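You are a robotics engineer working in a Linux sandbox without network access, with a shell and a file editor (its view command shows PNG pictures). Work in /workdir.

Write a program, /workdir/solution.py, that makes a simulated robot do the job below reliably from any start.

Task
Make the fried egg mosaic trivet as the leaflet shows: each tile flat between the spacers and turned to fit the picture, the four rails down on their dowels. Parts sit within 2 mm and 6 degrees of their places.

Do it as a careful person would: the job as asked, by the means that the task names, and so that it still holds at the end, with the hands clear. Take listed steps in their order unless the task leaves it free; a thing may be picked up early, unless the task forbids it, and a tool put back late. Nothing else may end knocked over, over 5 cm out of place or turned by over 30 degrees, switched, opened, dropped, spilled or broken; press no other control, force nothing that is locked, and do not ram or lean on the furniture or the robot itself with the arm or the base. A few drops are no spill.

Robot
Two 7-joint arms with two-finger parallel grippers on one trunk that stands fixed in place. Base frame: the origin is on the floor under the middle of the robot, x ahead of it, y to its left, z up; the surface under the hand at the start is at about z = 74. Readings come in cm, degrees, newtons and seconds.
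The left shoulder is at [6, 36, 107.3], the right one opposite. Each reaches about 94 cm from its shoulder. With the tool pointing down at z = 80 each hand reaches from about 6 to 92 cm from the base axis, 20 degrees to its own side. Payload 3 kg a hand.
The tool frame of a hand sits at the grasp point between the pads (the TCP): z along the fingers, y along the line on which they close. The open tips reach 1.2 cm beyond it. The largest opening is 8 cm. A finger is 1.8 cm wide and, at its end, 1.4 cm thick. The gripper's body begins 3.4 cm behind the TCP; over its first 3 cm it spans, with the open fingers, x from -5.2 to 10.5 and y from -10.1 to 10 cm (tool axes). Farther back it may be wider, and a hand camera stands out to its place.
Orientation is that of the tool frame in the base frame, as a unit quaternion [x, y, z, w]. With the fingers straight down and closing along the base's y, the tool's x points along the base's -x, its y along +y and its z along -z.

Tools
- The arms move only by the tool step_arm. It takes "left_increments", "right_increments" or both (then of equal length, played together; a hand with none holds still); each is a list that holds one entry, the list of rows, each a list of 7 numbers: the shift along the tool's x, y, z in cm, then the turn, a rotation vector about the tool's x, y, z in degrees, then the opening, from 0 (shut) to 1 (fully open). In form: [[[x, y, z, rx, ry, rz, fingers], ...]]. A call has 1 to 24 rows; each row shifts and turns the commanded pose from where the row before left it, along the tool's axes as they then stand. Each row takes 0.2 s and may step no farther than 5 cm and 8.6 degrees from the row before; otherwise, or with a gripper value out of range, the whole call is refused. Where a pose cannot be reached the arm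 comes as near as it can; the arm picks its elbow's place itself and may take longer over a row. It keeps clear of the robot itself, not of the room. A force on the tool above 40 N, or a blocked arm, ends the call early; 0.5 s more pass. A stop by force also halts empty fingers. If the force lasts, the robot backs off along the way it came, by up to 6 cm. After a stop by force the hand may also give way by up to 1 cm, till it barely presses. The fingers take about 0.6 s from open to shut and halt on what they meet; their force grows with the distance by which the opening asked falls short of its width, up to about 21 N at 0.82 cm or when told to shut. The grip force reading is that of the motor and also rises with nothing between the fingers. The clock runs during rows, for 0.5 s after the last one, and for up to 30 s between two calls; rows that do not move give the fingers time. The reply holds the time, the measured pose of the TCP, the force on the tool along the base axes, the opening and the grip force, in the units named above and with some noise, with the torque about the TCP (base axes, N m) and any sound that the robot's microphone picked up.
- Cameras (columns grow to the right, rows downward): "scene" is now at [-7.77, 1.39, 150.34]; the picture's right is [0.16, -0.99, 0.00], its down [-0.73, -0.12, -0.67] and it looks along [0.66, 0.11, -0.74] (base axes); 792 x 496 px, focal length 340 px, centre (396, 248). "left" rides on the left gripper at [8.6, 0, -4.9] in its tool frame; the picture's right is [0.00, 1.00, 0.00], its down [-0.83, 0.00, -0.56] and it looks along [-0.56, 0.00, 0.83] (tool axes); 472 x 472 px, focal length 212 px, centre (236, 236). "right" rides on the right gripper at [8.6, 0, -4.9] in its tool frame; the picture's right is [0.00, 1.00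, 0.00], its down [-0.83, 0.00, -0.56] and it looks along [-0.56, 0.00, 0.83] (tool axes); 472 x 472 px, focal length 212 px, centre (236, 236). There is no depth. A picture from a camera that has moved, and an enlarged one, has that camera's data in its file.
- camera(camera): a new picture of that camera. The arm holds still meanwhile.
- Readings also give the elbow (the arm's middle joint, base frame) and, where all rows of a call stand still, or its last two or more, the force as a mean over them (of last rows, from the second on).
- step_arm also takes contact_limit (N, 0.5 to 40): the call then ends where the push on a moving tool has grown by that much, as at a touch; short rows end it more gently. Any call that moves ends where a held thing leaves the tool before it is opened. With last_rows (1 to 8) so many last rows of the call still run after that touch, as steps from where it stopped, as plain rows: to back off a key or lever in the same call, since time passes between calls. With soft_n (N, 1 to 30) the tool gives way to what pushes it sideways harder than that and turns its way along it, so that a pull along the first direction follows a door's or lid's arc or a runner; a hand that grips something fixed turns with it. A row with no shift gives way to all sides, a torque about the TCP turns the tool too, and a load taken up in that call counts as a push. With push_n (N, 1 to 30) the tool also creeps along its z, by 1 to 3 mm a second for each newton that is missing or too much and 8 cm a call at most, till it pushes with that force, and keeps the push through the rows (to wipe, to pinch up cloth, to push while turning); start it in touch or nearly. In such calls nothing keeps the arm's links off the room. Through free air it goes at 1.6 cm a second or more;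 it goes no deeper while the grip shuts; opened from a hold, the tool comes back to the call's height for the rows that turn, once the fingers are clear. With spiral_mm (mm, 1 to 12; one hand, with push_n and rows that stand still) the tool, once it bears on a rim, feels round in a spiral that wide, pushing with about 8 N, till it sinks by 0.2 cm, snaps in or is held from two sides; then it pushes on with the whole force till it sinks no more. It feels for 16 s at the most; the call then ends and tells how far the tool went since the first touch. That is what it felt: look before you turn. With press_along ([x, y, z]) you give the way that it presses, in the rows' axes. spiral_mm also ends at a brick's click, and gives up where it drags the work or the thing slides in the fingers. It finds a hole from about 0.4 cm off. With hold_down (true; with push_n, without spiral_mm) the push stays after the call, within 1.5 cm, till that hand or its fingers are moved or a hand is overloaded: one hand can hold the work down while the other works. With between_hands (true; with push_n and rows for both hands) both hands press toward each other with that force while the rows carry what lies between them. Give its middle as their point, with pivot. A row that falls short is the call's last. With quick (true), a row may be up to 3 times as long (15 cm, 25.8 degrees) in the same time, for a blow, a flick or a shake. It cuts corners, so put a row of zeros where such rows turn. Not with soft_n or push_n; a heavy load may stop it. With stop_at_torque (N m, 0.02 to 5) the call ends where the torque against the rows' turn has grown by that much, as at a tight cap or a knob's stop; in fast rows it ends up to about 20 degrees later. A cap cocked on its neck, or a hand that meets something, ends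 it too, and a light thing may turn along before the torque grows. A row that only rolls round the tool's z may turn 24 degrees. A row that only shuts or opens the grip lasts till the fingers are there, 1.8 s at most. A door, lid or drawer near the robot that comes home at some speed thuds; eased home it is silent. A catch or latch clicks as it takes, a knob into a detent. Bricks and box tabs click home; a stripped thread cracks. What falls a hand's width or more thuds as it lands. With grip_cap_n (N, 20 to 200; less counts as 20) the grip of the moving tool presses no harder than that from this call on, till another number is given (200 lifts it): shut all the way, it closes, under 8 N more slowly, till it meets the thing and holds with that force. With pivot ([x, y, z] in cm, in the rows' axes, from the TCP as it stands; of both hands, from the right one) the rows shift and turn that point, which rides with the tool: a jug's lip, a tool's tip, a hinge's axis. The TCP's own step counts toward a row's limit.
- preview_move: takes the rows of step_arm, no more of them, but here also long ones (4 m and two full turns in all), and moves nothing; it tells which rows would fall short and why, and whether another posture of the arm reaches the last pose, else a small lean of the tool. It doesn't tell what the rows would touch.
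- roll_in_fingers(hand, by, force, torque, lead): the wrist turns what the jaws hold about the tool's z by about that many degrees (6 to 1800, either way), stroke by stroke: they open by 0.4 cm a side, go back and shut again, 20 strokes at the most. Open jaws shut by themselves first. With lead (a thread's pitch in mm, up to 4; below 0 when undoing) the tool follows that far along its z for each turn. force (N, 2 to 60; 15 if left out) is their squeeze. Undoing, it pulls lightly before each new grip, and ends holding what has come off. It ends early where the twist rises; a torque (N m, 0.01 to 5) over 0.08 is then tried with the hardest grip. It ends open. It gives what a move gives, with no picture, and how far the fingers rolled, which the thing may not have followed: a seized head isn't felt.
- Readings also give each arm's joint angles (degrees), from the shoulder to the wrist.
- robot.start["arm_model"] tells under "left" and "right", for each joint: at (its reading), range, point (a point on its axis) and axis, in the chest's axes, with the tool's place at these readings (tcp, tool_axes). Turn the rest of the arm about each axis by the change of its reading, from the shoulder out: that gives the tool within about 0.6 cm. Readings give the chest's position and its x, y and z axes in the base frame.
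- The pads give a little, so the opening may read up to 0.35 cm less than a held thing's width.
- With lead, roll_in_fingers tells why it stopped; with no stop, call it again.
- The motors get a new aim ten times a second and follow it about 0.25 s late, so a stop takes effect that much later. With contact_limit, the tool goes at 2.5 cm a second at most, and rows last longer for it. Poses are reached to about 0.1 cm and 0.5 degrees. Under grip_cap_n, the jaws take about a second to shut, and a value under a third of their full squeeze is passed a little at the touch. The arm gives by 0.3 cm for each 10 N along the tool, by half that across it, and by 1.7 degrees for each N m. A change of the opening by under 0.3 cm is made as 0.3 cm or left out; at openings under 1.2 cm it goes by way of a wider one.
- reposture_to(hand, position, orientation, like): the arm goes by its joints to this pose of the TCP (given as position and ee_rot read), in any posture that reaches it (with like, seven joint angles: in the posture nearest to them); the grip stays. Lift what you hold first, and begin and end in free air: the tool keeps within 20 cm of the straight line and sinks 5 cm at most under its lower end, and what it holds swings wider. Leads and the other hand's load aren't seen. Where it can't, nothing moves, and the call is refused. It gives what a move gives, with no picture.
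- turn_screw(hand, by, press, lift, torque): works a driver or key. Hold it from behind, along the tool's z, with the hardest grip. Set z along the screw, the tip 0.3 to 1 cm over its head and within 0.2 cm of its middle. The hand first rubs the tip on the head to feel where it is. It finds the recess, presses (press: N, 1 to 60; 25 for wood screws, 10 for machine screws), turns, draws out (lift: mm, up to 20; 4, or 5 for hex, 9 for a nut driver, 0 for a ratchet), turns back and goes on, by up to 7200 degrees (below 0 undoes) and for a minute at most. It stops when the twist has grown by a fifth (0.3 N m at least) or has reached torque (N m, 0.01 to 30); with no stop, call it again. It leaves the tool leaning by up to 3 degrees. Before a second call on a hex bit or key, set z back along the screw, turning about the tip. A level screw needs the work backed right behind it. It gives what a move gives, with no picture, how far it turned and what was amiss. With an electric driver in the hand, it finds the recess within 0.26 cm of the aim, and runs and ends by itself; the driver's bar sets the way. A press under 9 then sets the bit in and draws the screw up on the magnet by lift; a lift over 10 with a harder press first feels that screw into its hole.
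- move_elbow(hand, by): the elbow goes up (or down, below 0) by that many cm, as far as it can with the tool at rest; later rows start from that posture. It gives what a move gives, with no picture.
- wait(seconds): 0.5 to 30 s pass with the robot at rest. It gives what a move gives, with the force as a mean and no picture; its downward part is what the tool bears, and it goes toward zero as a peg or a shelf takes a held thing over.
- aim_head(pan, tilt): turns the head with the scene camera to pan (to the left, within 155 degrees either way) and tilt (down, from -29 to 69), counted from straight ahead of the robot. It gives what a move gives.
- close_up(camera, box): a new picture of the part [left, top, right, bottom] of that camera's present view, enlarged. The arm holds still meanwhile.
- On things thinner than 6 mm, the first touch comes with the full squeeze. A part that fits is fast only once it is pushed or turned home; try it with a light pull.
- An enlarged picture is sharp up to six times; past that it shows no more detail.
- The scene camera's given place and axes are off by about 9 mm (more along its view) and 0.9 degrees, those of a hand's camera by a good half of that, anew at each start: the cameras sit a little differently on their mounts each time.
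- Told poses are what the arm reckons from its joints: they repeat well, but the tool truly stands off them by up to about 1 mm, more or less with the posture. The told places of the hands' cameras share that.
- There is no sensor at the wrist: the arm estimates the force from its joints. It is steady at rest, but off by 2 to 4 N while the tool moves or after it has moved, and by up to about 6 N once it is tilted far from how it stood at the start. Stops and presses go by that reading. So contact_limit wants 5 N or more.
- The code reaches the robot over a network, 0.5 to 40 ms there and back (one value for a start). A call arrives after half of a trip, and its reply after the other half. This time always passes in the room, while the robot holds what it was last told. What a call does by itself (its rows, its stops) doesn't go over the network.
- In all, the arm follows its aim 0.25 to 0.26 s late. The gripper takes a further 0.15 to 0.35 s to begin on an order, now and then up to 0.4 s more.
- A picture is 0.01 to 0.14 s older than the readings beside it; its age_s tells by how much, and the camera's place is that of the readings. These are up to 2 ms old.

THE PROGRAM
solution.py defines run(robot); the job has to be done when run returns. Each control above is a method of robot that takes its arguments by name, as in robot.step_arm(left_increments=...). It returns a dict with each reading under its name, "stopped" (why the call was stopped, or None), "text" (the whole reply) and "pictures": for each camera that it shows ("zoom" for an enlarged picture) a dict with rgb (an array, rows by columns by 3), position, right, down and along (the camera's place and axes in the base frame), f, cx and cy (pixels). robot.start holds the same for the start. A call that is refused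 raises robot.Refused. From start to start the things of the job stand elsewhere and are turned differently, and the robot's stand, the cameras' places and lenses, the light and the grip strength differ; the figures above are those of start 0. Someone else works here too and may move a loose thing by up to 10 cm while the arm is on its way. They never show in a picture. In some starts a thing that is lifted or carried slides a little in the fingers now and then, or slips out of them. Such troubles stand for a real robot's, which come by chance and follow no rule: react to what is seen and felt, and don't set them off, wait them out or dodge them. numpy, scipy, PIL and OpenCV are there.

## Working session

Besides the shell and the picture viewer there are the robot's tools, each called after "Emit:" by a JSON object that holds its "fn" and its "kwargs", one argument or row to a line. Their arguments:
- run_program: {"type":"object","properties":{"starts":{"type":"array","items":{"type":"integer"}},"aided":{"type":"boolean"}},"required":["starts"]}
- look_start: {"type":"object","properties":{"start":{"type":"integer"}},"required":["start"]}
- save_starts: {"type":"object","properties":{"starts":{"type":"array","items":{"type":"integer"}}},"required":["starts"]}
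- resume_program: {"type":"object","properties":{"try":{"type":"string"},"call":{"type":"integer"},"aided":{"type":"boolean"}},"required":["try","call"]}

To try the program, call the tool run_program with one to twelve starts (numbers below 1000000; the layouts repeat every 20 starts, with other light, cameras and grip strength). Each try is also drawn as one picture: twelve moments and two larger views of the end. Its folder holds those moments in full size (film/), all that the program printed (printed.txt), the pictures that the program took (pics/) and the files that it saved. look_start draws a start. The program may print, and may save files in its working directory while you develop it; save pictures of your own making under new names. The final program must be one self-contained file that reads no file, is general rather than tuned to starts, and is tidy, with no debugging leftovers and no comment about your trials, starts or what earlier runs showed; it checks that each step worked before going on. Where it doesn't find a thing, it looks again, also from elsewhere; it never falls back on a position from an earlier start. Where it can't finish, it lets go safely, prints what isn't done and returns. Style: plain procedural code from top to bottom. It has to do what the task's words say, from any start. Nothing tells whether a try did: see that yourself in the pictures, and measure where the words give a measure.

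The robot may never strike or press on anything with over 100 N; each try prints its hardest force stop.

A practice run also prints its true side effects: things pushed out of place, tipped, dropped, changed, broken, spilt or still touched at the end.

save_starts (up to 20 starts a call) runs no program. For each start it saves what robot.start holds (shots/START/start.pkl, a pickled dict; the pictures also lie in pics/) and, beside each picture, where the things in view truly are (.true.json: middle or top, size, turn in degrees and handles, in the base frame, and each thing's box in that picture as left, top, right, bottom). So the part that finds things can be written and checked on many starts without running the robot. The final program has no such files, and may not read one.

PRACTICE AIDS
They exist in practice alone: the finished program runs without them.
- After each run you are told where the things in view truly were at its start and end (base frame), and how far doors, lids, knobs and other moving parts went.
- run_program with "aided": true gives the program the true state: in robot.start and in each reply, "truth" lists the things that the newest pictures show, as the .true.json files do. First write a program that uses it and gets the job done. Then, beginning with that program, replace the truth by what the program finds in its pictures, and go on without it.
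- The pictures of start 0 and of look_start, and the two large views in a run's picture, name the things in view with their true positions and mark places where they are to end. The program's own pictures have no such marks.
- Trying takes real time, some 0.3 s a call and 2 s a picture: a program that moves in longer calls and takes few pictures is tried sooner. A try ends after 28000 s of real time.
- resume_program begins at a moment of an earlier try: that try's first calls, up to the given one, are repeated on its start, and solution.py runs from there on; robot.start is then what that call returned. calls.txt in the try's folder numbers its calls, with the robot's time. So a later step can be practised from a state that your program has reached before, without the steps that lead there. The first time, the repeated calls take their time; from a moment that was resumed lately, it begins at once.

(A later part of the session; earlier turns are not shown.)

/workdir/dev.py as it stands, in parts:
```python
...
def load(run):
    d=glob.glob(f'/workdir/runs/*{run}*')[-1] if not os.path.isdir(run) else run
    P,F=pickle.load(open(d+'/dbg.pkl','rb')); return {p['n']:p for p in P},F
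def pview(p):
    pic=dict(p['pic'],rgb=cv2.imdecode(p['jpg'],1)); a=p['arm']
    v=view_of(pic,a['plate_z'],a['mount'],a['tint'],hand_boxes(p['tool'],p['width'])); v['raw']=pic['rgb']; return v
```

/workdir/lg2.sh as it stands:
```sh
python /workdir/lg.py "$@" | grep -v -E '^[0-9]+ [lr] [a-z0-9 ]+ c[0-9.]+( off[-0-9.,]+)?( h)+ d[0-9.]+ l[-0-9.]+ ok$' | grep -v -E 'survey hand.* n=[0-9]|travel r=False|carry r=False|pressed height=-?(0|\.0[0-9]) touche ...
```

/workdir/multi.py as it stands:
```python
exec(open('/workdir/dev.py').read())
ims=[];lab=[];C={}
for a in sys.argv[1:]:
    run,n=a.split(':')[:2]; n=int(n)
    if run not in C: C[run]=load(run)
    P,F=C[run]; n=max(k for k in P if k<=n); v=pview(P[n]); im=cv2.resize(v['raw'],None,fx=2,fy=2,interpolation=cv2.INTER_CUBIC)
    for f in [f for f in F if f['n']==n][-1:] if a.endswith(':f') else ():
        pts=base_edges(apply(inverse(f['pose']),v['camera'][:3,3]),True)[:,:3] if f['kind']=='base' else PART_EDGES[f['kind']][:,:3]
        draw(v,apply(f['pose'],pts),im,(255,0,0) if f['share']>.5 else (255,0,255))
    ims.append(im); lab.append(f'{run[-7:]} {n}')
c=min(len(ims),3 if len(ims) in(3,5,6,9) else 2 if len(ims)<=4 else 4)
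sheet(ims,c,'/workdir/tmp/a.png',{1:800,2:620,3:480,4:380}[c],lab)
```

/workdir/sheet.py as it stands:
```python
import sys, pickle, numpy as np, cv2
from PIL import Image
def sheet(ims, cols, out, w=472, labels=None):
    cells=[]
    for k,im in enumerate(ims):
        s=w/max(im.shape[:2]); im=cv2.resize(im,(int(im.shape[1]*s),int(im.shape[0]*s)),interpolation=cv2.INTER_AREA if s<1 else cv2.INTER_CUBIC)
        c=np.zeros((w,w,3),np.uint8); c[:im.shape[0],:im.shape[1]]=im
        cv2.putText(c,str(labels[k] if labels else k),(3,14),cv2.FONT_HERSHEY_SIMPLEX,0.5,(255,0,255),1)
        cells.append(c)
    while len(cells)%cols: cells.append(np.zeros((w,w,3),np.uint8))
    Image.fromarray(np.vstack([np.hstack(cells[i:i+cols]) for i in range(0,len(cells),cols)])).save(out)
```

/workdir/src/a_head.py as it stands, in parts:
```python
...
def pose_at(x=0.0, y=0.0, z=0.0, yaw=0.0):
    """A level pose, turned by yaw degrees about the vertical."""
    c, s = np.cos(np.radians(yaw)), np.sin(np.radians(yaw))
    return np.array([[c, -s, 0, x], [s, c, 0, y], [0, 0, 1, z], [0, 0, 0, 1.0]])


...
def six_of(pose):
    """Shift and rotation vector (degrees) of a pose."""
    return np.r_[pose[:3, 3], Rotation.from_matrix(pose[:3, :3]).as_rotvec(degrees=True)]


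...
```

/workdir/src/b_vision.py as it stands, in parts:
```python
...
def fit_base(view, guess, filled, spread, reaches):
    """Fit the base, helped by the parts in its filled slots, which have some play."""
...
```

Emit:
{"fn": "run_program", "kwargs": {
  "starts": [8,11,12,15,16,17,18,19]
}}

```text
start 8: the program ran to its end; ended at 593 s after 446 calls; force stops 0; side effects: none; picture: runs/019_start8/film.png
truly, at the start (base frame, cm): trivet base middle [57.6, 2.1, 75.9], turned -87.0 degrees; yolk tile middle [42.8, 24.2, 75.2], turned -87.0 degrees; edge tile middle [60.1, 16.8, 75.2], turned -58.0 degrees; edge tile middle [52.5, -13.8, 75.2], turned -90.0 degrees; corner tile middle [60.0, -13.3, 75.2], turned 7.0 degrees; frame rail middle [42.6, 1.2, 75.4], turned -87.0 degrees; yolk tile middle [50.2, 24.7, 75.2], turned -88.0 degrees; edge tile middle [67.1, -19.3, 75.2], turned -6.0 degrees; edge tile middle [57.7, 25.1, 75.2], turned 5.0 degrees; corner tile middle [60.4, -20.8, 75.2], turned 8.0 degrees; frame rail middle [70.8, 2.8, 75.4], turned -87.0 degrees; yolk tile middle [50.7, 17.2, 75.2], turned 89.0 degrees; edge tile middle [45.5, -21.7, 75.2], turned -179.0 degrees; edge tile middle [45.0, -14.2, 75.2], turned -2.0 degrees; corner tile middle [54.7, -21.6, 75.2], turned -155.0 degrees; frame rail middle [53.7, 33.4, 75.4], turned 3.0 degrees
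truly, at the end (base frame, cm): trivet base middle [57.6, 2.1, 75.9], turned -87.0 degrees; yolk tile middle [59.7, 0.2, 76.4], turned -86.0 degrees; edge tile middle [63.6, 4.5, 76.4], turned -87.0 degrees; edge tile middle [59.3, 8.2, 76.4], turned 4.0 degrees; corner tile middle [63.3, 8.5, 76.4], turned 3.0 degrees; frame rail middle [59.0, -6.8, 76.6], turned 3.0 degrees; yolk tile middle [55.7, 0.0, 76.4], turned -177.0 degrees; edge tile middle [56.0, -4.0, 76.4], turned -177.0 degrees; edge tile middle [60.0, -3.8, 76.4], turned -177.0 degrees; corner tile middle [63.9, -3.5, 76.4], turned -87.0 degrees; frame rail middle [56.3, 11.0, 76.6], turned -177.0 degrees; yolk tile middle [59.5, 4.2, 76.4], turned 3.0 degrees; edge tile middle [51.8, -0.3, 76.4], turned 94.0 degrees; edge tile middle [51.5, 3.7, 76.4], turned 94.0 degrees; corner tile middle [52.0, -4.3, 76.4], turned -176.0 degrees; frame rail middle [48.7, 0.8, 76.6], turned 93.0 degrees
The trivet is finished.

start 11: the program ran to its end; ended at 541 s after 423 calls; force stops 0; side effects: none; picture: runs/019_start11/film.png
truly, at the start (base frame, cm): trivet base middle [57.0, 16.1, 75.9], turned -90.0 degrees; yolk tile middle [43.0, 37.2, 75.2], turned -32.0 degrees; edge tile middle [59.1, 29.9, 75.2], turned 67.0 degrees; edge tile middle [51.0, 0.6, 75.2], turned -94.0 degrees; corner tile middle [58.5, 0.6, 75.2], turned 4.0 degrees; frame rail middle [42.0, 16.1, 75.4], turned -90.0 degrees; yolk tile middle [50.9, 39.1, 75.2], turned -91.0 degrees; edge tile middle [66.0, -6.8, 75.2], turned -89.0 degrees; edge tile middle [57.0, 37.7, 75.2], turned 152.0 degrees; corner tile middle [58.5, -6.9, 75.2], turned 5.0 degrees; frame rail middle [70.2, 16.2, 75.4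], turned -90.0 degrees; yolk tile middle [50.9, 31.6, 75.2], turned 86.0 degrees; edge tile middle [43.5, -6.9, 75.2], turned 178.0 degrees; edge tile middle [43.5, 0.6, 75.2], turned -6.0 degrees; corner tile middle [51.0, -6.9, 75.2], turned -1.0 degrees; frame rail middle [54.8, 47.6, 75.4], turned 0.0 degrees
truly, at the end (base frame, cm): trivet base middle [57.0, 16.1, 75.9], turned -90.0 degrees; yolk tile middle [59.0, 14.1, 76.4], turned -90.0 degrees; edge tile middle [63.0, 14.1, 76.4], turned -90.0 degrees; edge tile middle [62.9, 18.1, 76.4], turned -90.0 degrees; corner tile middle [62.9, 22.2, 76.4], turned 1.0 degrees; frame rail middle [48.0, 15.3, 76.6], turned -90.0 degrees; yolk tile middle [55.0, 14.1, 76.4], turned -180.0 degrees; edge tile middle [59.0, 22.2, 76.4], turned 0.0 degrees; edge tile middle [55.0, 10.1, 76.4], turned -180.0 degrees; corner tile middle [63.0, 10.1, 76.4], turned -90.0 degrees; frame rail middle [56.1, 25.1, 76.6], turned -180.0 degrees; yolk tile middle [59.0, 18.1, 76.4], turned 1.0 degrees; edge tile middle [51.0, 18.0, 76.4], turned 90.0 degrees; edge tile middle [51.0, 14.1, 76.4], turned 91.0 degrees; corner tile middle [51.0, 10.1, 76.4], turned -180.0 degrees; frame rail middle [66.0, 17.0, 76.6], turned -90.0 degrees
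The trivet is finished.

start 12: the program ran to its end; ended at 536 s after 419 calls; force stops 0; side effects: none; picture: runs/019_start12/film.png
truly, at the start (base frame, cm): trivet base middle [58.1, 13.7, 75.9], turned -94.0 degrees; yolk tile middle [46.0, 36.1, 75.2], turned -91.0 degrees; edge tile middle [61.6, 28.9, 75.2], turned 28.0 degrees; edge tile middle [51.1, -1.4, 75.2], turned -98.0 degrees; corner tile middle [58.6, -1.9, 75.2], turned 0.0 degrees; frame rail middle [43.1, 14.6, 75.4], turned -94.0 degrees; yolk tile middle [53.6, 37.0, 75.2], turned -95.0 degrees; edge tile middle [63.9, -10.1, 75.2], turned -15.0 degrees; edge tile middle [61.1, 36.5, 75.2], turned -2.0 degrees; corner tile middle [58.1, -9.4, 75.2], turned 1.0 degrees; frame rail middle [71.3, 12.8, 75.4], turned -94.0 degrees; yolk tile middle [53.1, 29.5, 75.2], turned 82.0 degrees; edge tile middle [43.1, -7.5, 75.2], turned -175.0 degrees; edge tile middle [43.6, -0.9, 75.2], turned -10.0 degrees; corner tile middle [52.5, -8.1, 75.2], turned -111.0 degrees; frame rail middle [58.2, 45.2, 75.4], turned -4.0 degrees
truly, at the end (base frame, cm): trivet base middle [58.1, 13.6, 75.9], turned -94.0 degrees; yolk tile middle [60.0, 11.5, 76.4], turned -94.0 degrees; edge tile middle [56.6, 19.7, 76.4], turned -4.0 degrees; edge tile middle [60.5, 19.4, 76.4], turned -4.0 degrees; corner tile middle [64.5, 19.2, 76.4], turned -3.0 degrees; frame rail middle [49.1, 13.4, 76.6], turned -94.0 degrees; yolk tile middle [56.0, 11.7, 76.4], turned 176.0 degrees; edge tile middle [52.3, 16.0, 76.4], turned 86.0 degrees; edge tile middle [55.8, 7.8, 76.4], turned 176.0 degrees; corner tile middle [63.7, 7.3, 76.4], turned -93.0 degrees; frame rail middle [58.3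, 4.6, 76.6], turned -4.0 degrees; yolk tile middle [60.2, 15.5, 76.4], turned -3.0 degrees; edge tile middle [59.7, 7.5, 76.4], turned 176.0 degrees; edge tile middle [52.0, 12.1, 76.4], turned 87.0 degrees; corner tile middle [51.7, 8.0, 76.4], turned 177.0 degrees; frame rail middle [57.9, 22.7, 76.6], turned 176.0 degrees
The trivet is finished.

start 15: the program ran to its end; ended at 560 s after 431 calls; force stops 0; side effects: none; picture: runs/019_start15/film.png
truly, at the start (base frame, cm): trivet base middle [56.4, 8.5, 75.9], turned -91.0 degrees; yolk tile middle [43.2, 31.6, 75.2], turned -91.0 degrees; edge tile middle [58.1, 23.9, 75.2], turned 176.0 degrees; edge tile middle [50.3, -7.9, 75.2], turned -15.0 degrees; corner tile middle [57.7, -7.1, 75.2], turned 3.0 degrees; frame rail middle [41.4, 8.7, 75.4], turned -91.0 degrees; yolk tile middle [51.9, 29.9, 75.2], turned 150.0 degrees; edge tile middle [65.1, -14.7, 75.2], turned -90.0 degrees; edge tile middle [59.7, 29.5, 75.2], turned -16.0 degrees; corner tile middle [57.6, -14.6, 75.2], turned 4.0 degrees; frame rail middle [69.6, 8.3, 75.4], turned -91.0 degrees; yolk tile middle [50.6, 24.0, 75.2], turned 85.0 degrees; edge tile middle [42.6, -14.4, 75.2], turned 177.0 degrees; edge tile middle [42.7, -6.9, 75.2], turned -7.0 degrees; corner tile middle [50.1, -14.5, 75.2], turned -2.0 degrees; frame rail middle [54.8, 40.0, 75.4], turned -1.0 degrees
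truly, at the end (base frame, cm): trivet base middle [56.4, 8.5, 75.9], turned -91.0 degrees; yolk tile middle [58.4, 6.4, 76.4], turned -90.0 degrees; edge tile middle [62.5, 10.4, 76.4], turned -91.0 degrees; edge tile middle [58.5, 14.4, 76.4], turned -1.0 degrees; corner tile middle [50.5, 14.5, 76.4], turned 89.0 degrees; frame rail middle [57.1, -0.6, 76.6], turned -1.0 degrees; yolk tile middle [58.4, 10.4, 76.4], turned 0.0 degrees; edge tile middle [54.4, 2.5, 76.4], turned 179.0 degrees; edge tile middle [50.5, 10.5, 76.4], turned 89.0 degrees; corner tile middle [62.5, 14.4, 76.4], turned -1.0 degrees; frame rail middle [65.4, 9.2, 76.6], turned -90.0 degrees; yolk tile middle [54.5, 10.5, 76.4], turned 89.0 degrees; edge tile middle [58.4, 2.4, 76.4], turned 179.0 degrees; edge tile middle [50.4, 6.5, 76.4], turned 89.0 degrees; corner tile middle [62.4, 2.4, 76.4], turned -91.0 degrees; frame rail middle [47.4, 7.7, 76.6], turned -91.0 degrees
The trivet is finished.

start 16: the program ran to its end; ended at 604 s after 446 calls; force stops 0; side effects: none; picture: runs/019_start16/film.png
truly, at the start (base frame, cm): trivet base middle [56.7, -2.1, 75.9], turned -91.0 degrees; yolk tile middle [43.6, 21.1, 75.2], turned -91.0 degrees; edge tile middle [58.5, 13.3, 75.2], turned 176.0 degrees; edge tile middle [50.4, -17.5, 75.2], turned -95.0 degrees; corner tile middle [57.9, -17.7, 75.2], turned 3.0 degrees; frame rail middle [41.7, -1.9, 75.4], turned -91.0 degrees; yolk tile middle [51.1, 21.0, 75.2], turned -92.0 degrees; edge tile middle [65.2, -25.3, 75.2], turned -90.0 degrees; edge tile middle [59.4, 22.1, 75.2], turned -64.0 degrees; corner tile middle [57.7, -25.2, 75.2], turned 4.0 degrees; frame rail middle [71.5, -1.9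, 75.4], turned -80.0 degrees; yolk tile middle [51.0, 13.5, 75.2], turned 85.0 degrees; edge tile middle [44.4, -23.5, 75.2], turned 122.0 degrees; edge tile middle [42.9, -17.4, 75.2], turned -7.0 degrees; corner tile middle [50.2, -25.0, 75.2], turned -2.0 degrees; frame rail middle [55.3, 29.4, 75.4], turned -1.0 degrees
truly, at the end (base frame, cm): trivet base middle [56.2, -2.2, 75.9], turned -93.0 degrees; yolk tile middle [58.2, -4.3, 76.4], turned -92.0 degrees; edge tile middle [62.3, -0.5, 76.4], turned -92.0 degrees; edge tile middle [50.1, -4.0, 76.4], turned 88.0 degrees; corner tile middle [62.5, 3.5, 76.4], turned -3.0 degrees; frame rail middle [47.2, -2.7, 76.6], turned -92.0 degrees; yolk tile middle [54.2, -4.2, 76.4], turned 178.0 degrees; edge tile middle [53.9, -8.1, 76.4], turned 177.0 degrees; edge tile middle [58.0, -8.2, 76.4], turned 177.0 degrees; corner tile middle [62.0, -8.5, 76.4], turned -93.0 degrees; frame rail middle [55.8, 6.8, 76.6], turned 178.0 degrees; yolk tile middle [58.3, -0.3, 76.4], turned -3.0 degrees; edge tile middle [58.5, 3.7, 76.4], turned -3.0 degrees; edge tile middle [50.4, 0.0, 76.4], turned 87.0 degrees; corner tile middle [50.5, 4.0, 76.4], turned 87.0 degrees; frame rail middle [56.6, -11.3, 76.6], turned 177.0 degrees
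The trivet is finished.

start 17: the program ran to its end; ended at 623 s after 461 calls; force stops 0; side effects: none; picture: runs/019_start17/film.png
truly, at the start (base frame, cm): trivet base middle [62.5, 13.8, 75.9], turned -93.0 degrees; yolk tile middle [50.3, 39.4, 75.2], turned 146.0 degrees; edge tile middle [64.7, 29.3, 75.2], turned 175.0 degrees; edge tile middle [55.8, -1.4, 75.2], turned -96.0 degrees; corner tile middle [61.9, -0.9, 75.2], turned -158.0 degrees; frame rail middle [47.5, 14.5, 75.4], turned -93.0 degrees; yolk tile middle [57.5, 37.1, 75.2], turned -93.0 degrees; edge tile middle [70.5, -9.5, 75.2], turned -91.0 degrees; edge tile middle [63.2, 36.7, 75.2], turned 112.0 degrees; corner tile middle [63.0, -9.2, 75.2], turned 2.0 degrees; frame rail middle [75.7, 13.3, 75.4], turned -93.0 degrees; yolk tile middle [57.2, 29.6, 75.2], turned 83.0 degrees; edge tile middle [49.2, -9.8, 75.2], turned -25.0 degrees; edge tile middle [48.3, -1.0, 75.2], turned -8.0 degrees; corner tile middle [56.8, -10.1, 75.2], turned -6.0 degrees; frame rail middle [61.9, 45.4, 75.4], turned -3.0 degrees
truly, at the end (base frame, cm): trivet base middle [61.4, 13.0, 75.9], turned -93.0 degrees; yolk tile middle [63.3, 10.9, 76.4], turned -93.0 degrees; edge tile middle [67.4, 14.7, 76.4], turned -93.0 degrees; edge tile middle [63.8, 18.9, 76.4], turned -3.0 degrees; corner tile middle [55.1, 7.3, 76.4], turned 177.0 degrees; frame rail middle [52.4, 12.7, 76.6], turned -93.0 degrees; yolk tile middle [59.3, 11.1, 76.4], turned 177.0 degrees; edge tile middle [59.1, 7.1, 76.4], turned 177.0 degrees; edge tile middle [63.2, 6.9, 76.4], turned 177.0 degrees; corner tile middle [55.8, 19.3, 76.4], turned 87.0 degrees; frame rail middle [61.1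, 22.0, 76.6], turned 177.0 degrees; yolk tile middle [63.5, 14.9, 76.4], turned -3.0 degrees; edge tile middle [55.6, 15.3, 76.4], turned 87.0 degrees; edge tile middle [55.3, 11.3, 76.4], turned 87.0 degrees; corner tile middle [67.7, 18.7, 76.4], turned -3.0 degrees; frame rail middle [70.4, 13.3, 76.6], turned -93.0 degrees
The trivet is finished.

start 18: the program ran to its end; ended at 669 s after 483 calls; force stops 0; side effects: none; picture: runs/019_start18/film.png
truly, at the start (base frame, cm): trivet base middle [62.4, -3.6, 75.9], turned -89.0 degrees; yolk tile middle [48.4, 19.1, 75.2], turned -89.0 degrees; edge tile middle [63.5, 12.0, 75.2], turned 178.0 degrees; edge tile middle [56.7, -19.2, 75.2], turned -93.0 degrees; corner tile middle [64.2, -19.0, 75.2], turned 5.0 degrees; frame rail middle [47.4, -3.9, 75.4], turned -89.0 degrees; yolk tile middle [55.9, 19.3, 75.2], turned -90.0 degrees; edge tile middle [71.9, -26.4, 75.2], turned -88.0 degrees; edge tile middle [63.4, 19.5, 75.2], turned 2.0 degrees; corner tile middle [64.4, -26.5, 75.2], turned 6.0 degrees; frame rail middle [75.6, -3.3, 75.4], turned -89.0 degrees; yolk tile middle [56.0, 11.8, 75.2], turned 87.0 degrees; edge tile middle [49.4, -26.9, 75.2], turned 179.0 degrees; edge tile middle [49.1, -17.8, 75.2], turned -84.0 degrees; corner tile middle [58.1, -25.8, 75.2], turned -2.0 degrees; frame rail middle [59.7, 27.9, 75.4], turned 1.0 degrees
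truly, at the end (base frame, cm): trivet base middle [61.9, -4.0, 75.9], turned -89.0 degrees; yolk tile middle [64.0, -5.9, 76.4], turned -89.0 degrees; edge tile middle [60.0, -10.0, 76.4], turned -179.0 degrees; edge tile middle [59.7, 1.9, 76.4], turned 1.0 degrees; corner tile middle [56.0, -10.1, 76.4], turned -179.0 degrees; frame rail middle [52.9, -5.1, 76.6], turned -88.0 degrees; yolk tile middle [60.0, -6.1, 76.4], turned -179.0 degrees; edge tile middle [63.7, 2.1, 76.4], turned 1.0 degrees; edge tile middle [64.1, -9.9, 76.4], turned -179.0 degrees; corner tile middle [68.1, -9.8, 76.4], turned -89.0 degrees; frame rail middle [70.9, -3.0, 76.6], turned -89.0 degrees; yolk tile middle [63.9, -1.9, 76.4], turned 1.0 degrees; edge tile middle [67.9, -1.9, 76.4], turned -89.0 degrees; edge tile middle [55.9, -6.1, 76.4], turned 91.0 degrees; corner tile middle [67.7, 2.1, 76.4], turned 2.0 degrees; frame rail middle [60.8, 4.9, 76.6], turned 2.0 degrees
The trivet is finished.

start 19: the program ran to its end; ended at 2246 s after 1067 calls; force stops 4, the hardest at 227 N; side effects: none; picture: runs/019_start19/film.png
truly, at the start (base frame, cm): trivet base middle [57.7, 12.8, 75.9], turned -87.0 degrees; yolk tile middle [43.0, 35.0, 75.2], turned -87.0 degrees; edge tile middle [58.4, 28.3, 75.2], turned -180.0 degrees; edge tile middle [52.5, -3.0, 75.2], turned -91.0 degrees; corner tile middle [60.0, -2.6, 75.2], turned 7.0 degrees; frame rail middle [42.7, 12.0, 75.4], turned -87.0 degrees; yolk tile middle [50.5, 35.4, 75.2], turned -88.0 degrees; edge tile middle [67.1, -8.9, 75.2], turned -45.0 degrees; edge tile middle [58.0, 35.8, 75.2], turned 4.0 degrees; corner tile middle [60.4, -10.1, 75.2], turned 8.0 degrees;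 frame rail middle [70.9, 13.5, 75.4], turned -87.0 degrees; yolk tile middle [50.9, 27.9, 75.2], turned 89.0 degrees; edge tile middle [46.9, -11.1, 75.2], turned 107.0 degrees; edge tile middle [45.0, -3.4, 75.2], turned -3.0 degrees; corner tile middle [52.9, -10.5, 75.2], turned 2.0 degrees; frame rail middle [54.0, 44.1, 75.4], turned 3.0 degrees
truly, at the end (base frame, cm): trivet base middle [53.7, 13.3, 75.9], turned -89.0 degrees; yolk tile middle [51.8, 11.3, 76.4], turned -179.0 degrees; edge tile middle [59.7, 15.4, 76.4], turned -89.0 degrees; edge tile middle [55.6, 19.3, 76.4], turned 1.0 degrees; corner tile middle [47.6, 19.2, 76.4], turned 91.0 degrees; frame rail middle [42.7, 12.0, 75.4], turned -87.0 degrees; yolk tile middle [51.6, 15.2, 76.4], turned 91.0 degrees; edge tile middle [51.8, 7.3, 76.4], turned -179.0 degrees; edge tile middle [47.7, 15.2, 76.4], turned 91.0 degrees; corner tile middle [59.6, 19.4, 76.4], turned 1.0 degrees; frame rail middle [44.7, 12.4, 76.6], turned -89.0 degrees; yolk tile middle [55.7, 15.3, 76.4], turned 1.0 degrees; edge tile middle [55.8, 7.4, 76.4], turned -179.0 degrees; edge tile middle [47.8, 11.2, 76.4], turned 91.0 degrees; corner tile middle [59.8, 7.4, 76.4], turned -89.0 degrees; frame rail middle [54.2, 44.1, 75.4], turned 3.0 degrees
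Not in place: right rail, far rail, left rail.
```

```bash
cd /workdir; sh lg2.sh '019_start19' | grep -v "plan_direct r=None" | cut -c1-185 | head -70
```

```text
== 019_start19
    30 get_ready r=True leaflet=[80.72 12.55 -1.40 0 0 -7.00] kinds=cccceeeeeeeerrrryyyy
181 l near edge 1 c.57
    189 STOP why=in row 6 (left hand): the held thing left the tool at=[46.56 2.93 79.47] F=[-.60 1.10 -.10] w=0
    195 spot_stray centre=[46.56 2.93] r=[46.30 1.20 .35 16.61 -3.20 30.47] score=1.00 side=False truth=()
196 l near edge 1 c3.70 off0,-.70 HELDheld=([0 -.12 -.11 -3.06 .17 -.24], 1.00) base=([0 -.01 -.06 -.14 -.07 .03], .95) h d.43 l.01 ok
    396 pressed height=-.30 touched=True
    400 pressed height=-.32 touched=False
    401 settle r=False
    406 spot_stray centre=[55.71 4.77] r=None score=None side=None truth=()
    408 spot_stray centre=[55.71 4.77] r=None score=None side=None truth=()
    408 spot_stray centre=[55.71 4.77] r=None score=None side=None truth=()
    410 spot_stray centre=[55.71 4.77] r=None score=None side=None truth=()
    410 spot_stray centre=[55.71 4.77] r=None score=None side=None truth=()
    410 spot_stray centre=[55.71 4.77] r=None score=None side=None truth=()
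413 l right rail c1.88 h d.61 l1.27
    425 spiral left=1.03
 h d.91 l1.25
    431 spiral left=1.04
 h d1.07 l1.27
    437 spiral left=1.17
 h d1.14 l1.25
    443 spiral left=1.25
 h d1.12 l1.26
    449 spiral left=1.25
    451 insert r=False
    458 put_back r=True
462 l right rail c2.42 h d.68 l1.22
    474 spiral left=.97
 h d.95 l1.27
    480 spiral left=1.09
    481 STOP why=in row 1 (left hand): the force on the tool passed its limit at 104 at=[55.57 4.40 78.64] F=[-.40 .80 2.80] w=1.45
 h d1.13 l1.22
    486 spiral left=1.23
 h d1.14 l1.22
    492 spiral left=1.23
 h d1.12 l1.29
    498 spiral left=1.24
    500 insert r=False
    507 put_back r=True
511 l right rail c2.42 h d.68 l1.20
    523 spiral left=.96
 h d.93 l1.25
    529 spiral left=1.05
 h d1.13 l1.24
    535 spiral left=1.23
 h d1.11 l1.33
    541 spiral left=1.27
 h d1.11 l1.30
    547 spiral left=1.30
    549 insert r=False
    556 put_back r=True
560 l right rail c2.42 h d.56 l1.23
    572 spiral left=1.24
 h d.51 l1.23
    578 spiral left=1.22
 h d.50 l1.23
    584 spiral left=1.22
 h d.54 l1.31
    590 spiral left=1.28
 h d.55 l1.30
    596 STOP why=in row 2 (left hand): the force on the tool passed its limit at 60  at=[54.74 4.09 79.26] F=[-.10 1.20 2.40] w=1.42
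    596 spiral left=1.28
    598 insert r=False
    605 put_back r=True
609 l right rail c2.42 h d.82 l1.48
    621 spiral left=1.20
 h h d1.12 l1.52 h d.88 l1.26
    633 spiral left=1.06
 h
```

```bash
cd /workdir && sh lg2.sh '019_start8' '019_start11' '019_start12' '019_start15' '019_start16' '019_start17' '019_start18' | grep -v "plan_direct r=None\|spiral left=\.[0-4]\|end real" | cut -c1-150
```

```text
== 019_start8
    30 get_ready r=True leaflet=[81.10 8.78 -1.40 0 0 2.00] kinds=cccceeeeeeeerrrryyyy
317 r far right corner c3.11 off.70,0
    320 sight_part r=None
    320 take r=False
    325 spot_stray centre=[60.56 -20.82] r=None score=None side=None truth=()
    327 spot_stray centre=[60.56 -20.82] r=None score=None side=None truth=()
    327 spot_stray centre=[60.56 -20.82] r=None score=None side=None truth=()
    329 spot_stray centre=[60.56 -20.82] r=None score=None side=None truth=()
    329 spot_stray centre=[60.56 -20.82] r=None score=None side=None truth=()
    329 spot_stray centre=[60.56 -20.82] r=None score=None side=None truth=()
330 r far right corner c2.55 off0,-.70 HELDheld=([.03 .11 -.10 -3.65 .01 .21], .94) base=([.02 -.01 .01 -.04 .02 .07], .89) h d.45 l.48 ok
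376 l right rail c1.68 h d.76 l.35 SLOT[.03 0 .16 .49 -.89 -.03] share=.93 face=1.00
421 r left rail c3.98 h d.69 l1.04
 SLOT[.04 -.06 -.14 -.97 -.16 .09] share=.88 face=1.00
== 019_start11
    30 get_ready r=True leaflet=[81.16 5.42 -1.40 0 0 -7.00] kinds=cccceeeeeeeerrrryyyy
== 019_start12
    30 get_ready r=True leaflet=[81.18 17.22 -1.40 0 0 2.00] kinds=cccceeeeeeeerrrryyyy
332 l near rail c1.95 h d.65 l.29 SLOT[.03 -.07 .16 .20 -.96 -.04] share=.87 face=1.00
== 019_start15
    32 get_ready r=True leaflet=[78.50 -3.61 -1.40 0 0 12.00] kinds=cccceeeeeeeerrrryyyy
384 r left rail c2.13 h d.69 l1.15
 SLOT[-.05 -.04 -.05 -1.35 -.08 .07] share=.91 face=1.00
405 r far rail c11.67 off-7.50,0
    406 plan_relay hand=right to=[58.10 -7.54 .10 0 0 -.76] part=[69.65 8.49] grip=[-4.50 .28 .72 -13.00 0 0] cost=10.40
 h d.74 l1.10
== 019_start16
    30 get_ready r=True leaflet=[78.95 -9.34 -1.40 0 0 0] kinds=cccceeeeeeeerrrryyyy
222 l near edge 2 c2.05 h d.45 l.44 SLOT[-.10 -.01 -.03 -.17 -1.83 -.36] share=.94 face=1.00
281 r near left corner c3.16 off.70,0
    283 sight_part r=None
    283 take r=False
    288 spot_stray centre=[66.85 -16.37] r=None score=None side=None truth=()
    290 spot_stray centre=[66.85 -16.37] r=None score=None side=None truth=()
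    290 spot_stray centre=[66.85 -16.37] r=None score=None side=None truth=()
    292 spot_stray centre=[66.85 -16.37] r=None score=None side=None truth=()
    292 spot_stray centre=[66.85 -16.37] r=None score=None side=None truth=()
    292 spot_stray centre=[66.85 -16.37] r=None score=None side=None truth=()
373 l right rail c2.01 h d.71 l.90
419 r left rail c8.18 off1.50,0
    420 plan_relay hand=right to=[58.95 13.76 .10 0 0 177.56] part=[71.36 -1.81] grip=[0 .22 .59 -10 0 0] cost=6.85
 h h d.71 l.29 SLOT[.03 -.05 -.15 -.84 .08 .02] share=.78 face=1.00
== 019_start17
    30 get_ready r=True leaflet=[86.35 13.14 -1.40 0 0 6.00] kinds=cccceeeeeeeerrrryyyy
124 l left edge 1 c.42
    131 take r=False
    137 spot_stray centre=[72.09 28.99] r=[75.75 37.32 -.37 -.31 -.50 86.56] score=1.00 side=False truth=()
156 l far edge 2 c1.95
    164 STOP why=in row 13 (left hand): the held thing left the tool at=[68.20 11.58 79.38] F=[-1.70 1.20 .40] w=0
    170 spot_stray centre=[68.20 11.58] r=[68.21 11.79 1.03 3.32 3.22 -91.43] score=1.00 side=False truth=()
 SLOT[-.11 0 .07 -.32 5.52 1.35] share=1.00 face=1.00
    177 slid z=1.13 F=[-1.40 -.30 6.70]
 SLOT[-.11 .03 .10 -.24 5.40 .75] share=1.00 face=1.00
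    186 slid z=.89 F=[-1.80 2.00 7.30]
249 l near edge 2 c2.19 HELDheld=([.08 .02 -.41 .40 1.04 .04], .95) base=([.03 .04 -.06 .11 .18 -.13], .94) d.07 l.10 ok
368 l near rail c1.95 h d.72 l.31 SLOT[-.05 -.02 -.15 -.34 .44 .08] share=.89 face=1.00
390 r right rail c2.35 h d.71 l.92
416 l far rail c2.12 h d.82 l1.17
 SLOT[-.03 -.02 .15 -.46 1.33 -.31] share=.88 face=1.00
== 019_start18
    30 get_ready r=True leaflet=[83.31 -7.06 -1.40 0 0 -7.00] kinds=cccceeeeeeeerrrryyyy
298 r near right corner c3.25 off.70,0 HELDheld=([0 .09 -.04 -.28 -3.77 .05], 1.00) base=([-.10 -.02 -.01 -.12 -.06 -.06], .97) h d.48 l.52 ok
360 r right rail c2.44 h d.61 l.96
386 l left rail c2.14 h d.72 l1.03
407 l far rail c8.15 off7.50,0
    410 plan_relay hand=right to=[64.15 -20.10 .10 0 0 .90] part=[75.50 -3.30] grip=[0 .22 .59 -10 0 0] cost=7.81
 h d.93 l1.18
    422 spiral left=.92
 h d.96 l1.22
    428 spiral left=1.01
 h d.95 l1.32
    434 spiral left=1.10
 h h d.97 l1.17
    442 spiral left=.90
    444 insert r=False
    451 put_back r=True
455 l far rail c8.06 off7.50,0
    458 plan_relay hand=right to=[64.22 -19.99 .10 0 0 1.24] part=[75.50 -3.30] grip=[0 .22 .59 -10 0 0] cost=7.80
 h d.87 l1.14
    470 spiral left=.80
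 SLOT[-.08 -.10 .01 1.76 .35 -.37] share=.95 face=1.00
```

```bash
cd /workdir && awk '$1>=355 && $1<=432' runs/019_start19/log.txt | cut -c1-200; grep "passed its limit" runs/019_start19/log.txt | cut -c1-200; python multi.py 019_start19:385 019_start19:392 019_start19:403 019_start19:422
```

```text
 356  428.4 plan_direct hand=left to=near rail part=[70.85 13.46] grip=[0.00 0.00 0.55 0.00 -0.00 180.00] cost=2.00
 358  431.3 sight_part r=[-0.02 -0.12 0.02 0.00 -0.00 -0.12]
 365  440.6 sight_held ok=(True, True) held=([-0.04 -0.06 0.00 0.22 -0.06 -0.16], 0.92) base=([0.03 0.04 -0.01 -0.12 0.01 0.06], 0.98)
 367  441.5 STOP why=in row 14 (left hand): the force on the tool changed by as much as  at=[45.24 11.99 78.14] F=[-1.80 2.90 5.10] w=1.45
 367  444.9 down kind=rail depth=0.70 left=0.31 miss=[-0.05 -0.02 -0.31 0.07 0.25 -0.17]
 371  448.3 slot name=near rail off=[-0.01 0.00 -0.05 0.39 -0.10 0.14] share=0.90 face=1.00
 374  451.2 STOP why=in row 15 (left hand): the force on the tool changed by as much as  at=[45.39 12.04 78.57] F=[0.60 2.40 1.50] w=0.00
 374  454.8 pressed height=0.03 touched=True
 378  460.4 plan_direct hand=right to=right rail part=[57.41 -18.79] grip=[0.00 0.00 0.55 0.00 -0.00 0.00] cost=2.29
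 380  462.9 sight_part r=[-0.11 -0.06 0.01 0.02 -0.04 -0.23]
 387  474.9 sight_held ok=(True, True) held=([-0.09 -0.20 0.02 -0.14 0.07 -0.16], 0.94) base=([0.01 0.21 -0.01 -0.20 0.11 -0.19], 0.97)
 389  475.8 STOP why=in row 18 (right hand): the force on the tool changed by as much as at=[55.51 4.38 78.10] F=[1.30 0.40 -0.50] w=1.42
 389  480.1 down kind=rail depth=0.72 left=-0.01 miss=[0.05 -0.00 0.01 0.12 -0.34 -0.22]
 393  483.5 slot name=right rail off=[-0.01 0.01 -0.05 -0.64 0.15 -0.32] share=0.95 face=1.00
 396  486.4 STOP why=in row 18 (right hand): the force on the tool changed by as much as at=[55.48 4.71 78.52] F=[2.10 0.80 2.10] w=0.00
 396  490.8 pressed height=-0.30 touched=True
 400  498.8 pressed height=-0.32 touched=False
 401  499.9 settle r=False
 406  508.5 spot_stray centre=[55.71 4.77] r=None score=None side=None truth=()
 408  516.0 spot_stray centre=[55.71 4.77] r=None score=None side=None truth=()
 408  516.0 spot_stray centre=[55.71 4.77] r=None score=None side=None truth=()
 410  528.7 spot_stray centre=[55.71 4.77] r=None score=None side=None truth=()
 410  528.7 spot_stray centre=[55.71 4.77] r=None score=None side=None truth=()
 410  528.7 spot_stray centre=[55.71 4.77] r=None score=None side=None truth=()
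 413  547.4 plan_direct hand=left to=right rail part=[54.12 44.13] grip=[0.00 0.00 0.55 0.00 -0.00 0.00] cost=1.88
 415  549.5 sight_part r=[0.02 -0.02 0.01 -0.00 0.08 -0.09]
 422  561.6 sight_held ok=(True, True) held=([-0.18 0.02 -0.09 -0.00 0.34 -0.14], 0.85) base=([-0.02 -0.18 -0.04 0.07 0.03 0.37], 0.91)
 424  562.8 STOP why=in row 6 (left hand): the force on the tool changed by as much as w at=[55.42 4.47 79.14] F=[-0.30 1.80 1.20] w=1.45
 424  564.5 down kind=rail depth=0.61 left=1.27 miss=[-0.01 -0.05 -1.27 0.00 0.00 0.24]
 425  581.4 spiral left=1.03
 428  582.9 sight_held ok=(True, True) held=([0.03 0.04 0.29 0.02 -0.60 -0.05], 0.93) base=([-0.02 -0.06 0.01 -0.07 -0.07 -0.19], 0.93)
 430  583.8 STOP why=in row 7 (left hand): the force on the tool changed by as much as w at=[55.42 4.36 78.91] F=[1.10 1.10 1.20] w=1.45
 430  585.7 down kind=rail depth=0.91 left=1.25 miss=[-0.02 0.01 -1.25 -0.25 0.57 -0.14]
 431  602.8 spiral left=1.04
 481  742.2 STOP why=in row 1 (left hand): the force on the tool passed its limit at 104 at=[55.57 4.40 78.64] F=[-0.40 0.80 2.80] w=1.45
 596 1066.5 STOP why=in row 2 (left hand): the force on the tool passed its limit at 60  at=[54.74 4.09 79.26] F=[-0.10 1.20 2.40] w=1.42
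 666 1215.0 STOP why=in row 2 (left hand): the force on the tool passed its limit at 40  at=[55.16 4.23 78.68] F=[-0.50 1.50 3.00] w=1.45
 904 1844.3 STOP why=in row 1 (left hand): the force on the tool passed its limit at 227 at=[55.00 4.01 78.64] F=[-1.60 0.90 6.90] w=1.45
```

View /workdir/tmp/a.png

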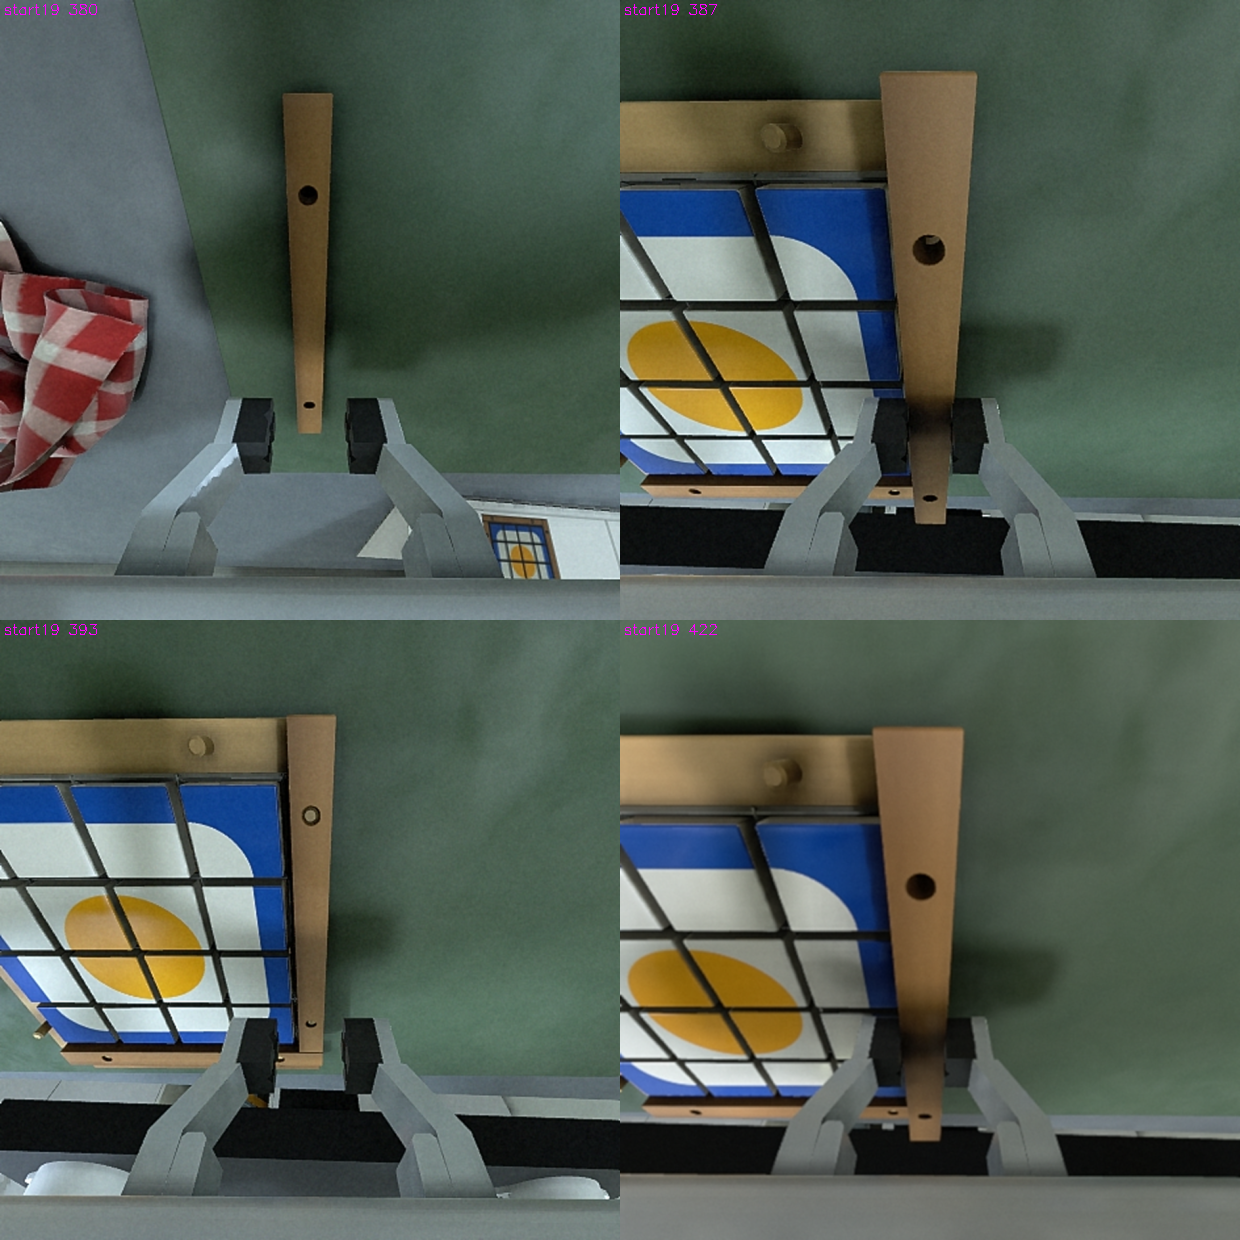

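```bash
cd /workdir && head -12 runs/019_start19/log.txt | cut -c1-220; grep -h "survey hand" runs/019_*/log.txt | cut -c1-120; sed -n '478,483p;594,597p;664,667p;901,905p' runs/019_start19/calls.txt | cut -c1-260; awk '$1>=899 && $1<=908' runs/019_start19/log.txt | cut -c1-200; grep -h "pressed height" runs/01[89]_*/log.txt | awk '{printf "%s ",$4}' | sed 's/height=//g'
```

```text
   0    0.0 find_base r=True base=[55.80 11.20 0.00 0.00 0.00 3.00]
  13   17.9 STOP why=in row 13 (right hand): the force on the tool changed by as much as at=[55.81 10.77 77.51] F=[1.90 2.20 1.70] w=0.00
  15   22.2 survey hand=right n=4 mount=[-0.07 0.34 -0.12 -0.08 -0.37 0.22] z=76.26 base=[57.82 12.84 0.00 0.00 0.00 2.91]
  28   41.7 STOP why=in row 16 (left hand): the force on the tool changed by as much as  at=[52.14 15.19 77.24] F=[1.30 1.40 1.00] w=0.00
  30   46.5 survey hand=left n=4 mount=[0.24 -0.16 -0.38 -0.66 -0.15 -0.13] z=75.99 base=[54.22 13.30 0.00 0.00 0.00 3.30]
  30   46.5 get_ready r=True leaflet=[80.72 12.55 -1.40 0.00 0.00 -7.00] kinds=cccceeeeeeeerrrryyyy
  31   46.5 plan_direct hand=left to=far left yolk tile part=[50.91 27.93] grip=[0.00 0.00 0.77 -0.00 -0.00 -90.00] cost=0.38
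  33   56.1 sight_part r=[-0.00 -0.03 0.02 -0.04 0.01 0.08]
  41   65.5 sight_held ok=(True, True) held=([0.05 0.10 -0.06 0.21 -0.01 -0.11], 0.96) base=([0.01 -0.02 -0.02 -0.07 -0.06 0.04], 0.98)
  43   66.4 STOP why=in row 18 (left hand): the force on the tool changed by as much as  at=[56.09 15.30 77.69] F=[0.30 0.90 0.90] w=3.48
  43   70.8 down kind=yolk depth=0.42 left=-0.00 miss=[0.01 0.02 0.00 0.07 0.25 -0.03]
  48   74.0 slot name=far left yolk tile off=[0.04 -0.03 -0.02 0.39 -0.26 -0.17] share=1.00 face=1.00
  15   22.5 survey hand=right n=4 mount=[-0.11 0.16 -0.86 0.38 0.36 0.39] z=76.00 base=[56.92 16.14 0.00 0.00 0.00 0.11]
  30   46.7 survey hand=left n=4 mount=[-0.49 0.51 0.17 0.32 -0.47 -0.03] z=75.96 base=[56.91 16.17 0.00 0.00 0.00 0.28]
  15   22.5 survey hand=right n=4 mount=[-0.40 -0.34 0.48 0.13 0.61 -0.63] z=75.94 base=[57.95 13.75 0.00 0.00 0.00 -3.5
  30   46.9 survey hand=left n=4 mount=[0.33 0.42 -0.02 0.06 0.61 0.24] z=75.98 base=[58.18 13.72 0.00 0.00 0.00 -3.87]
  15   24.1 survey hand=right n=4 mount=[0.61 -0.01 -0.33 -0.08 0.05 -0.14] z=75.96 base=[56.33 8.49 0.00 0.00 0.00 -0.7
  32   50.8 survey hand=left n=5 mount=[0.18 -0.44 -0.08 -0.03 -0.03 -0.85] z=75.97 base=[56.50 8.64 0.00 0.00 0.00 -0.5
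  15   23.7 survey hand=right n=4 mount=[0.51 -0.62 0.46 -0.53 0.31 0.24] z=75.98 base=[56.62 -2.03 0.00 0.00 0.00 -0.97
  30   48.3 survey hand=left n=4 mount=[0.41 -0.08 -0.41 -0.18 0.36 -0.10] z=75.96 base=[56.70 -2.09 0.00 0.00 0.00 -1.0
  15   23.2 survey hand=right n=4 mount=[-0.35 0.27 -0.28 -0.11 0.24 0.11] z=75.88 base=[62.38 13.77 0.00 0.00 0.00 -2.2
  30   47.9 survey hand=left n=4 mount=[-0.08 -0.22 -0.47 0.06 -0.17 0.27] z=75.95 base=[62.35 13.89 0.00 0.00 0.00 -2.5
  15   23.3 survey hand=right n=4 mount=[0.08 -0.01 -0.03 -0.01 0.24 0.28] z=76.00 base=[62.48 -3.66 0.00 0.00 0.00 1.45
  30   48.0 survey hand=left n=4 mount=[-0.43 0.24 1.16 0.86 -0.09 -0.48] z=75.97 base=[62.31 -3.56 0.00 0.00 0.00 1.25]
  15   22.2 survey hand=right n=4 mount=[-0.07 0.34 -0.12 -0.08 -0.37 0.22] z=76.26 base=[57.82 12.84 0.00 0.00 0.00 2.9
  30   46.5 survey hand=left n=4 mount=[0.24 -0.16 -0.38 -0.66 -0.15 -0.13] z=75.99 base=[54.22 13.30 0.00 0.00 0.00 3.3
  15   23.2 survey hand=right n=4 mount=[0.20 0.06 1.09 -0.03 -0.04 0.69] z=75.98 base=[57.71 2.05 0.00 0.00 0.00 3.23]
  30   47.7 survey hand=left n=4 mount=[0.28 0.03 1.02 -0.16 -0.03 -0.45] z=76.01 base=[57.60 2.03 0.00 0.00 0.00 3.27]
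478 723.6 s step_arm
479 725.0 s step_arm
480 742.2 s step_arm
481 742.8 s step_arm
482 743.5 s step_arm
483 743.5 s camera
594 1064.9 s step_arm
595 1066.5 s step_arm
596 1081.4 s step_arm
597 1082.1 s step_arm
664 1213.6 s step_arm
665 1215.0 s step_arm
666 1230.1 s step_arm
667 1230.8 s step_arm
901 1825.7 s step_arm
902 1827.2 s step_arm
903 1844.3 s step_arm
904 1845.0 s step_arm
905 1845.7 s step_arm
 900 1824.7 sight_held ok=(True, True) held=([-0.02 -0.03 0.17 -0.33 0.18 0.11], 0.96) base=([-0.01 0.01 -0.08 0.03 -0.01 0.01], 0.96)
 902 1825.7 STOP why=in row 5 (left hand): the force on the tool changed by as much as w at=[55.01 4.40 78.77] F=[-0.30 0.40 2.80] w=1.45
 902 1827.2 down kind=rail depth=1.03 left=1.35 miss=[-0.02 0.00 -1.35 0.00 -0.23 -0.19]
 903 1844.3 spiral left=1.23
 904 1844.3 STOP why=in row 1 (left hand): the force on the tool passed its limit at 227 at=[55.00 4.01 78.64] F=[-1.60 0.90 6.90] w=1.45
 906 1845.7 sight_held ok=(True, True) held=([-0.01 0.04 0.13 -0.14 -0.18 0.08], 0.96) base=([0.02 0.02 -0.06 -0.11 -0.03 -0.15], 0.96)
 908 1846.5 STOP why=in row 5 (left hand): the force on the tool changed by as much as w at=[54.98 4.36 78.64] F=[0.70 1.00 2.80] w=1.45
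 908 1848.2 down kind=rail depth=1.17 left=1.32 miss=[0.02 -0.01 -1.32 0.12 -0.57 -0.41]
0.03 0.01 -0.01 0.01 -0.00 -0.01 -0.02 0.02 -0.02 0.02 0.00 -0.04 -0.00 -0.06 -0.03 -0.07 0.02 -0.01 0.05 0.02 -0.01 -0.01 -0.00 -0.03 0.07 0.07 -0.01 -0.01 0.00 0.04 0.04 0.00 0.01 -0.00 0.02 0.02 -0.02 -0.01 -0.00 0.02 0.03 -0.30 -0.32 -0.01 -0.03 -0.02 -0.01 
```

```bash
cd /workdir && python - <<'EOF'
exec(open('/workdir/dev.py').read())
P,F=load('runs/019_start19')
for f in F:
    if f['kind']=='base' and f['n']<=18: print(f['n'],six_of(f['pose']).round(2),round(f['share'],2))
p=P[15]; v=pview(p)
for dx,dy in product((-4,0,4),repeat=2):
    pose,sh=fit_base(v,p['base']@pose_at(dx,dy),[],(0.3,0.3,0.1,0.3,0.3,1.0),(0.7,0.4,0.25,0.15,0.1)); print(dx,dy,six_of(pose).round(2)[[0,1,2,5]],round(sh,2))
sh=[]
for d in sorted(glob.glob('runs/019_*')):
    P,F=load(d); best={}
    for f in F:
        if f['kind']=='base': best[f['n']]=max(best.get(f['n'],0),f['share'])
    sh+=list(best.values())
print(len(sh),np.percentile(sh,[0,1,3,10,25,50]).round(2))
EOF
python multi.py 019_start19:8:f 019_start19:15:f
```

```text
4 [57.44 10.89  0.14  0.83  0.4   3.56] 0.49
4 [57.38 13.02  0.03  0.3  -0.05  3.24] 0.96
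4 [61.34 13.18  0.13  0.11 -0.51  2.93] 0.78
4 [83.97 17.4  -3.4   3.05 -1.61  5.76] 0.08
6 [57.42 12.86  0.07  0.01 -0.02  3.24] 0.95
8 [57.42 12.84  0.01  0.03  0.04  3.02] 1.0
10 [57.57 12.47 -0.01 -0.1   0.04  3.04] 0.99
15 [58.15 13.63 -0.02 -0.02 -0.03  3.29] 0.86
15 [58.22 12.64 -0.03  0.05 -0.12  3.34] 0.36
-4 -4 [54.41  9.05 -0.02  3.34] 0.34
-4 0 [54.16 13.4  -0.02  3.31] 0.99
-4 4 [54.   16.16 -0.02  3.32] 0.37
0 -4 [58.38  9.63 -0.01  3.3 ] 0.57
0 0 [58.15 13.63 -0.02  3.29] 0.86
0 4 [58.   16.39 -0.03  3.31] 0.3
4 -4 [62.41  9.52 -0.04  3.41] 0.29
4 0 [62.15 13.85 -0.02  3.27] 0.76
4 4 [61.98 16.55 -0.01  3.25] 0.29
546 [0.68 0.76 0.79 0.83 0.88 0.92]
```

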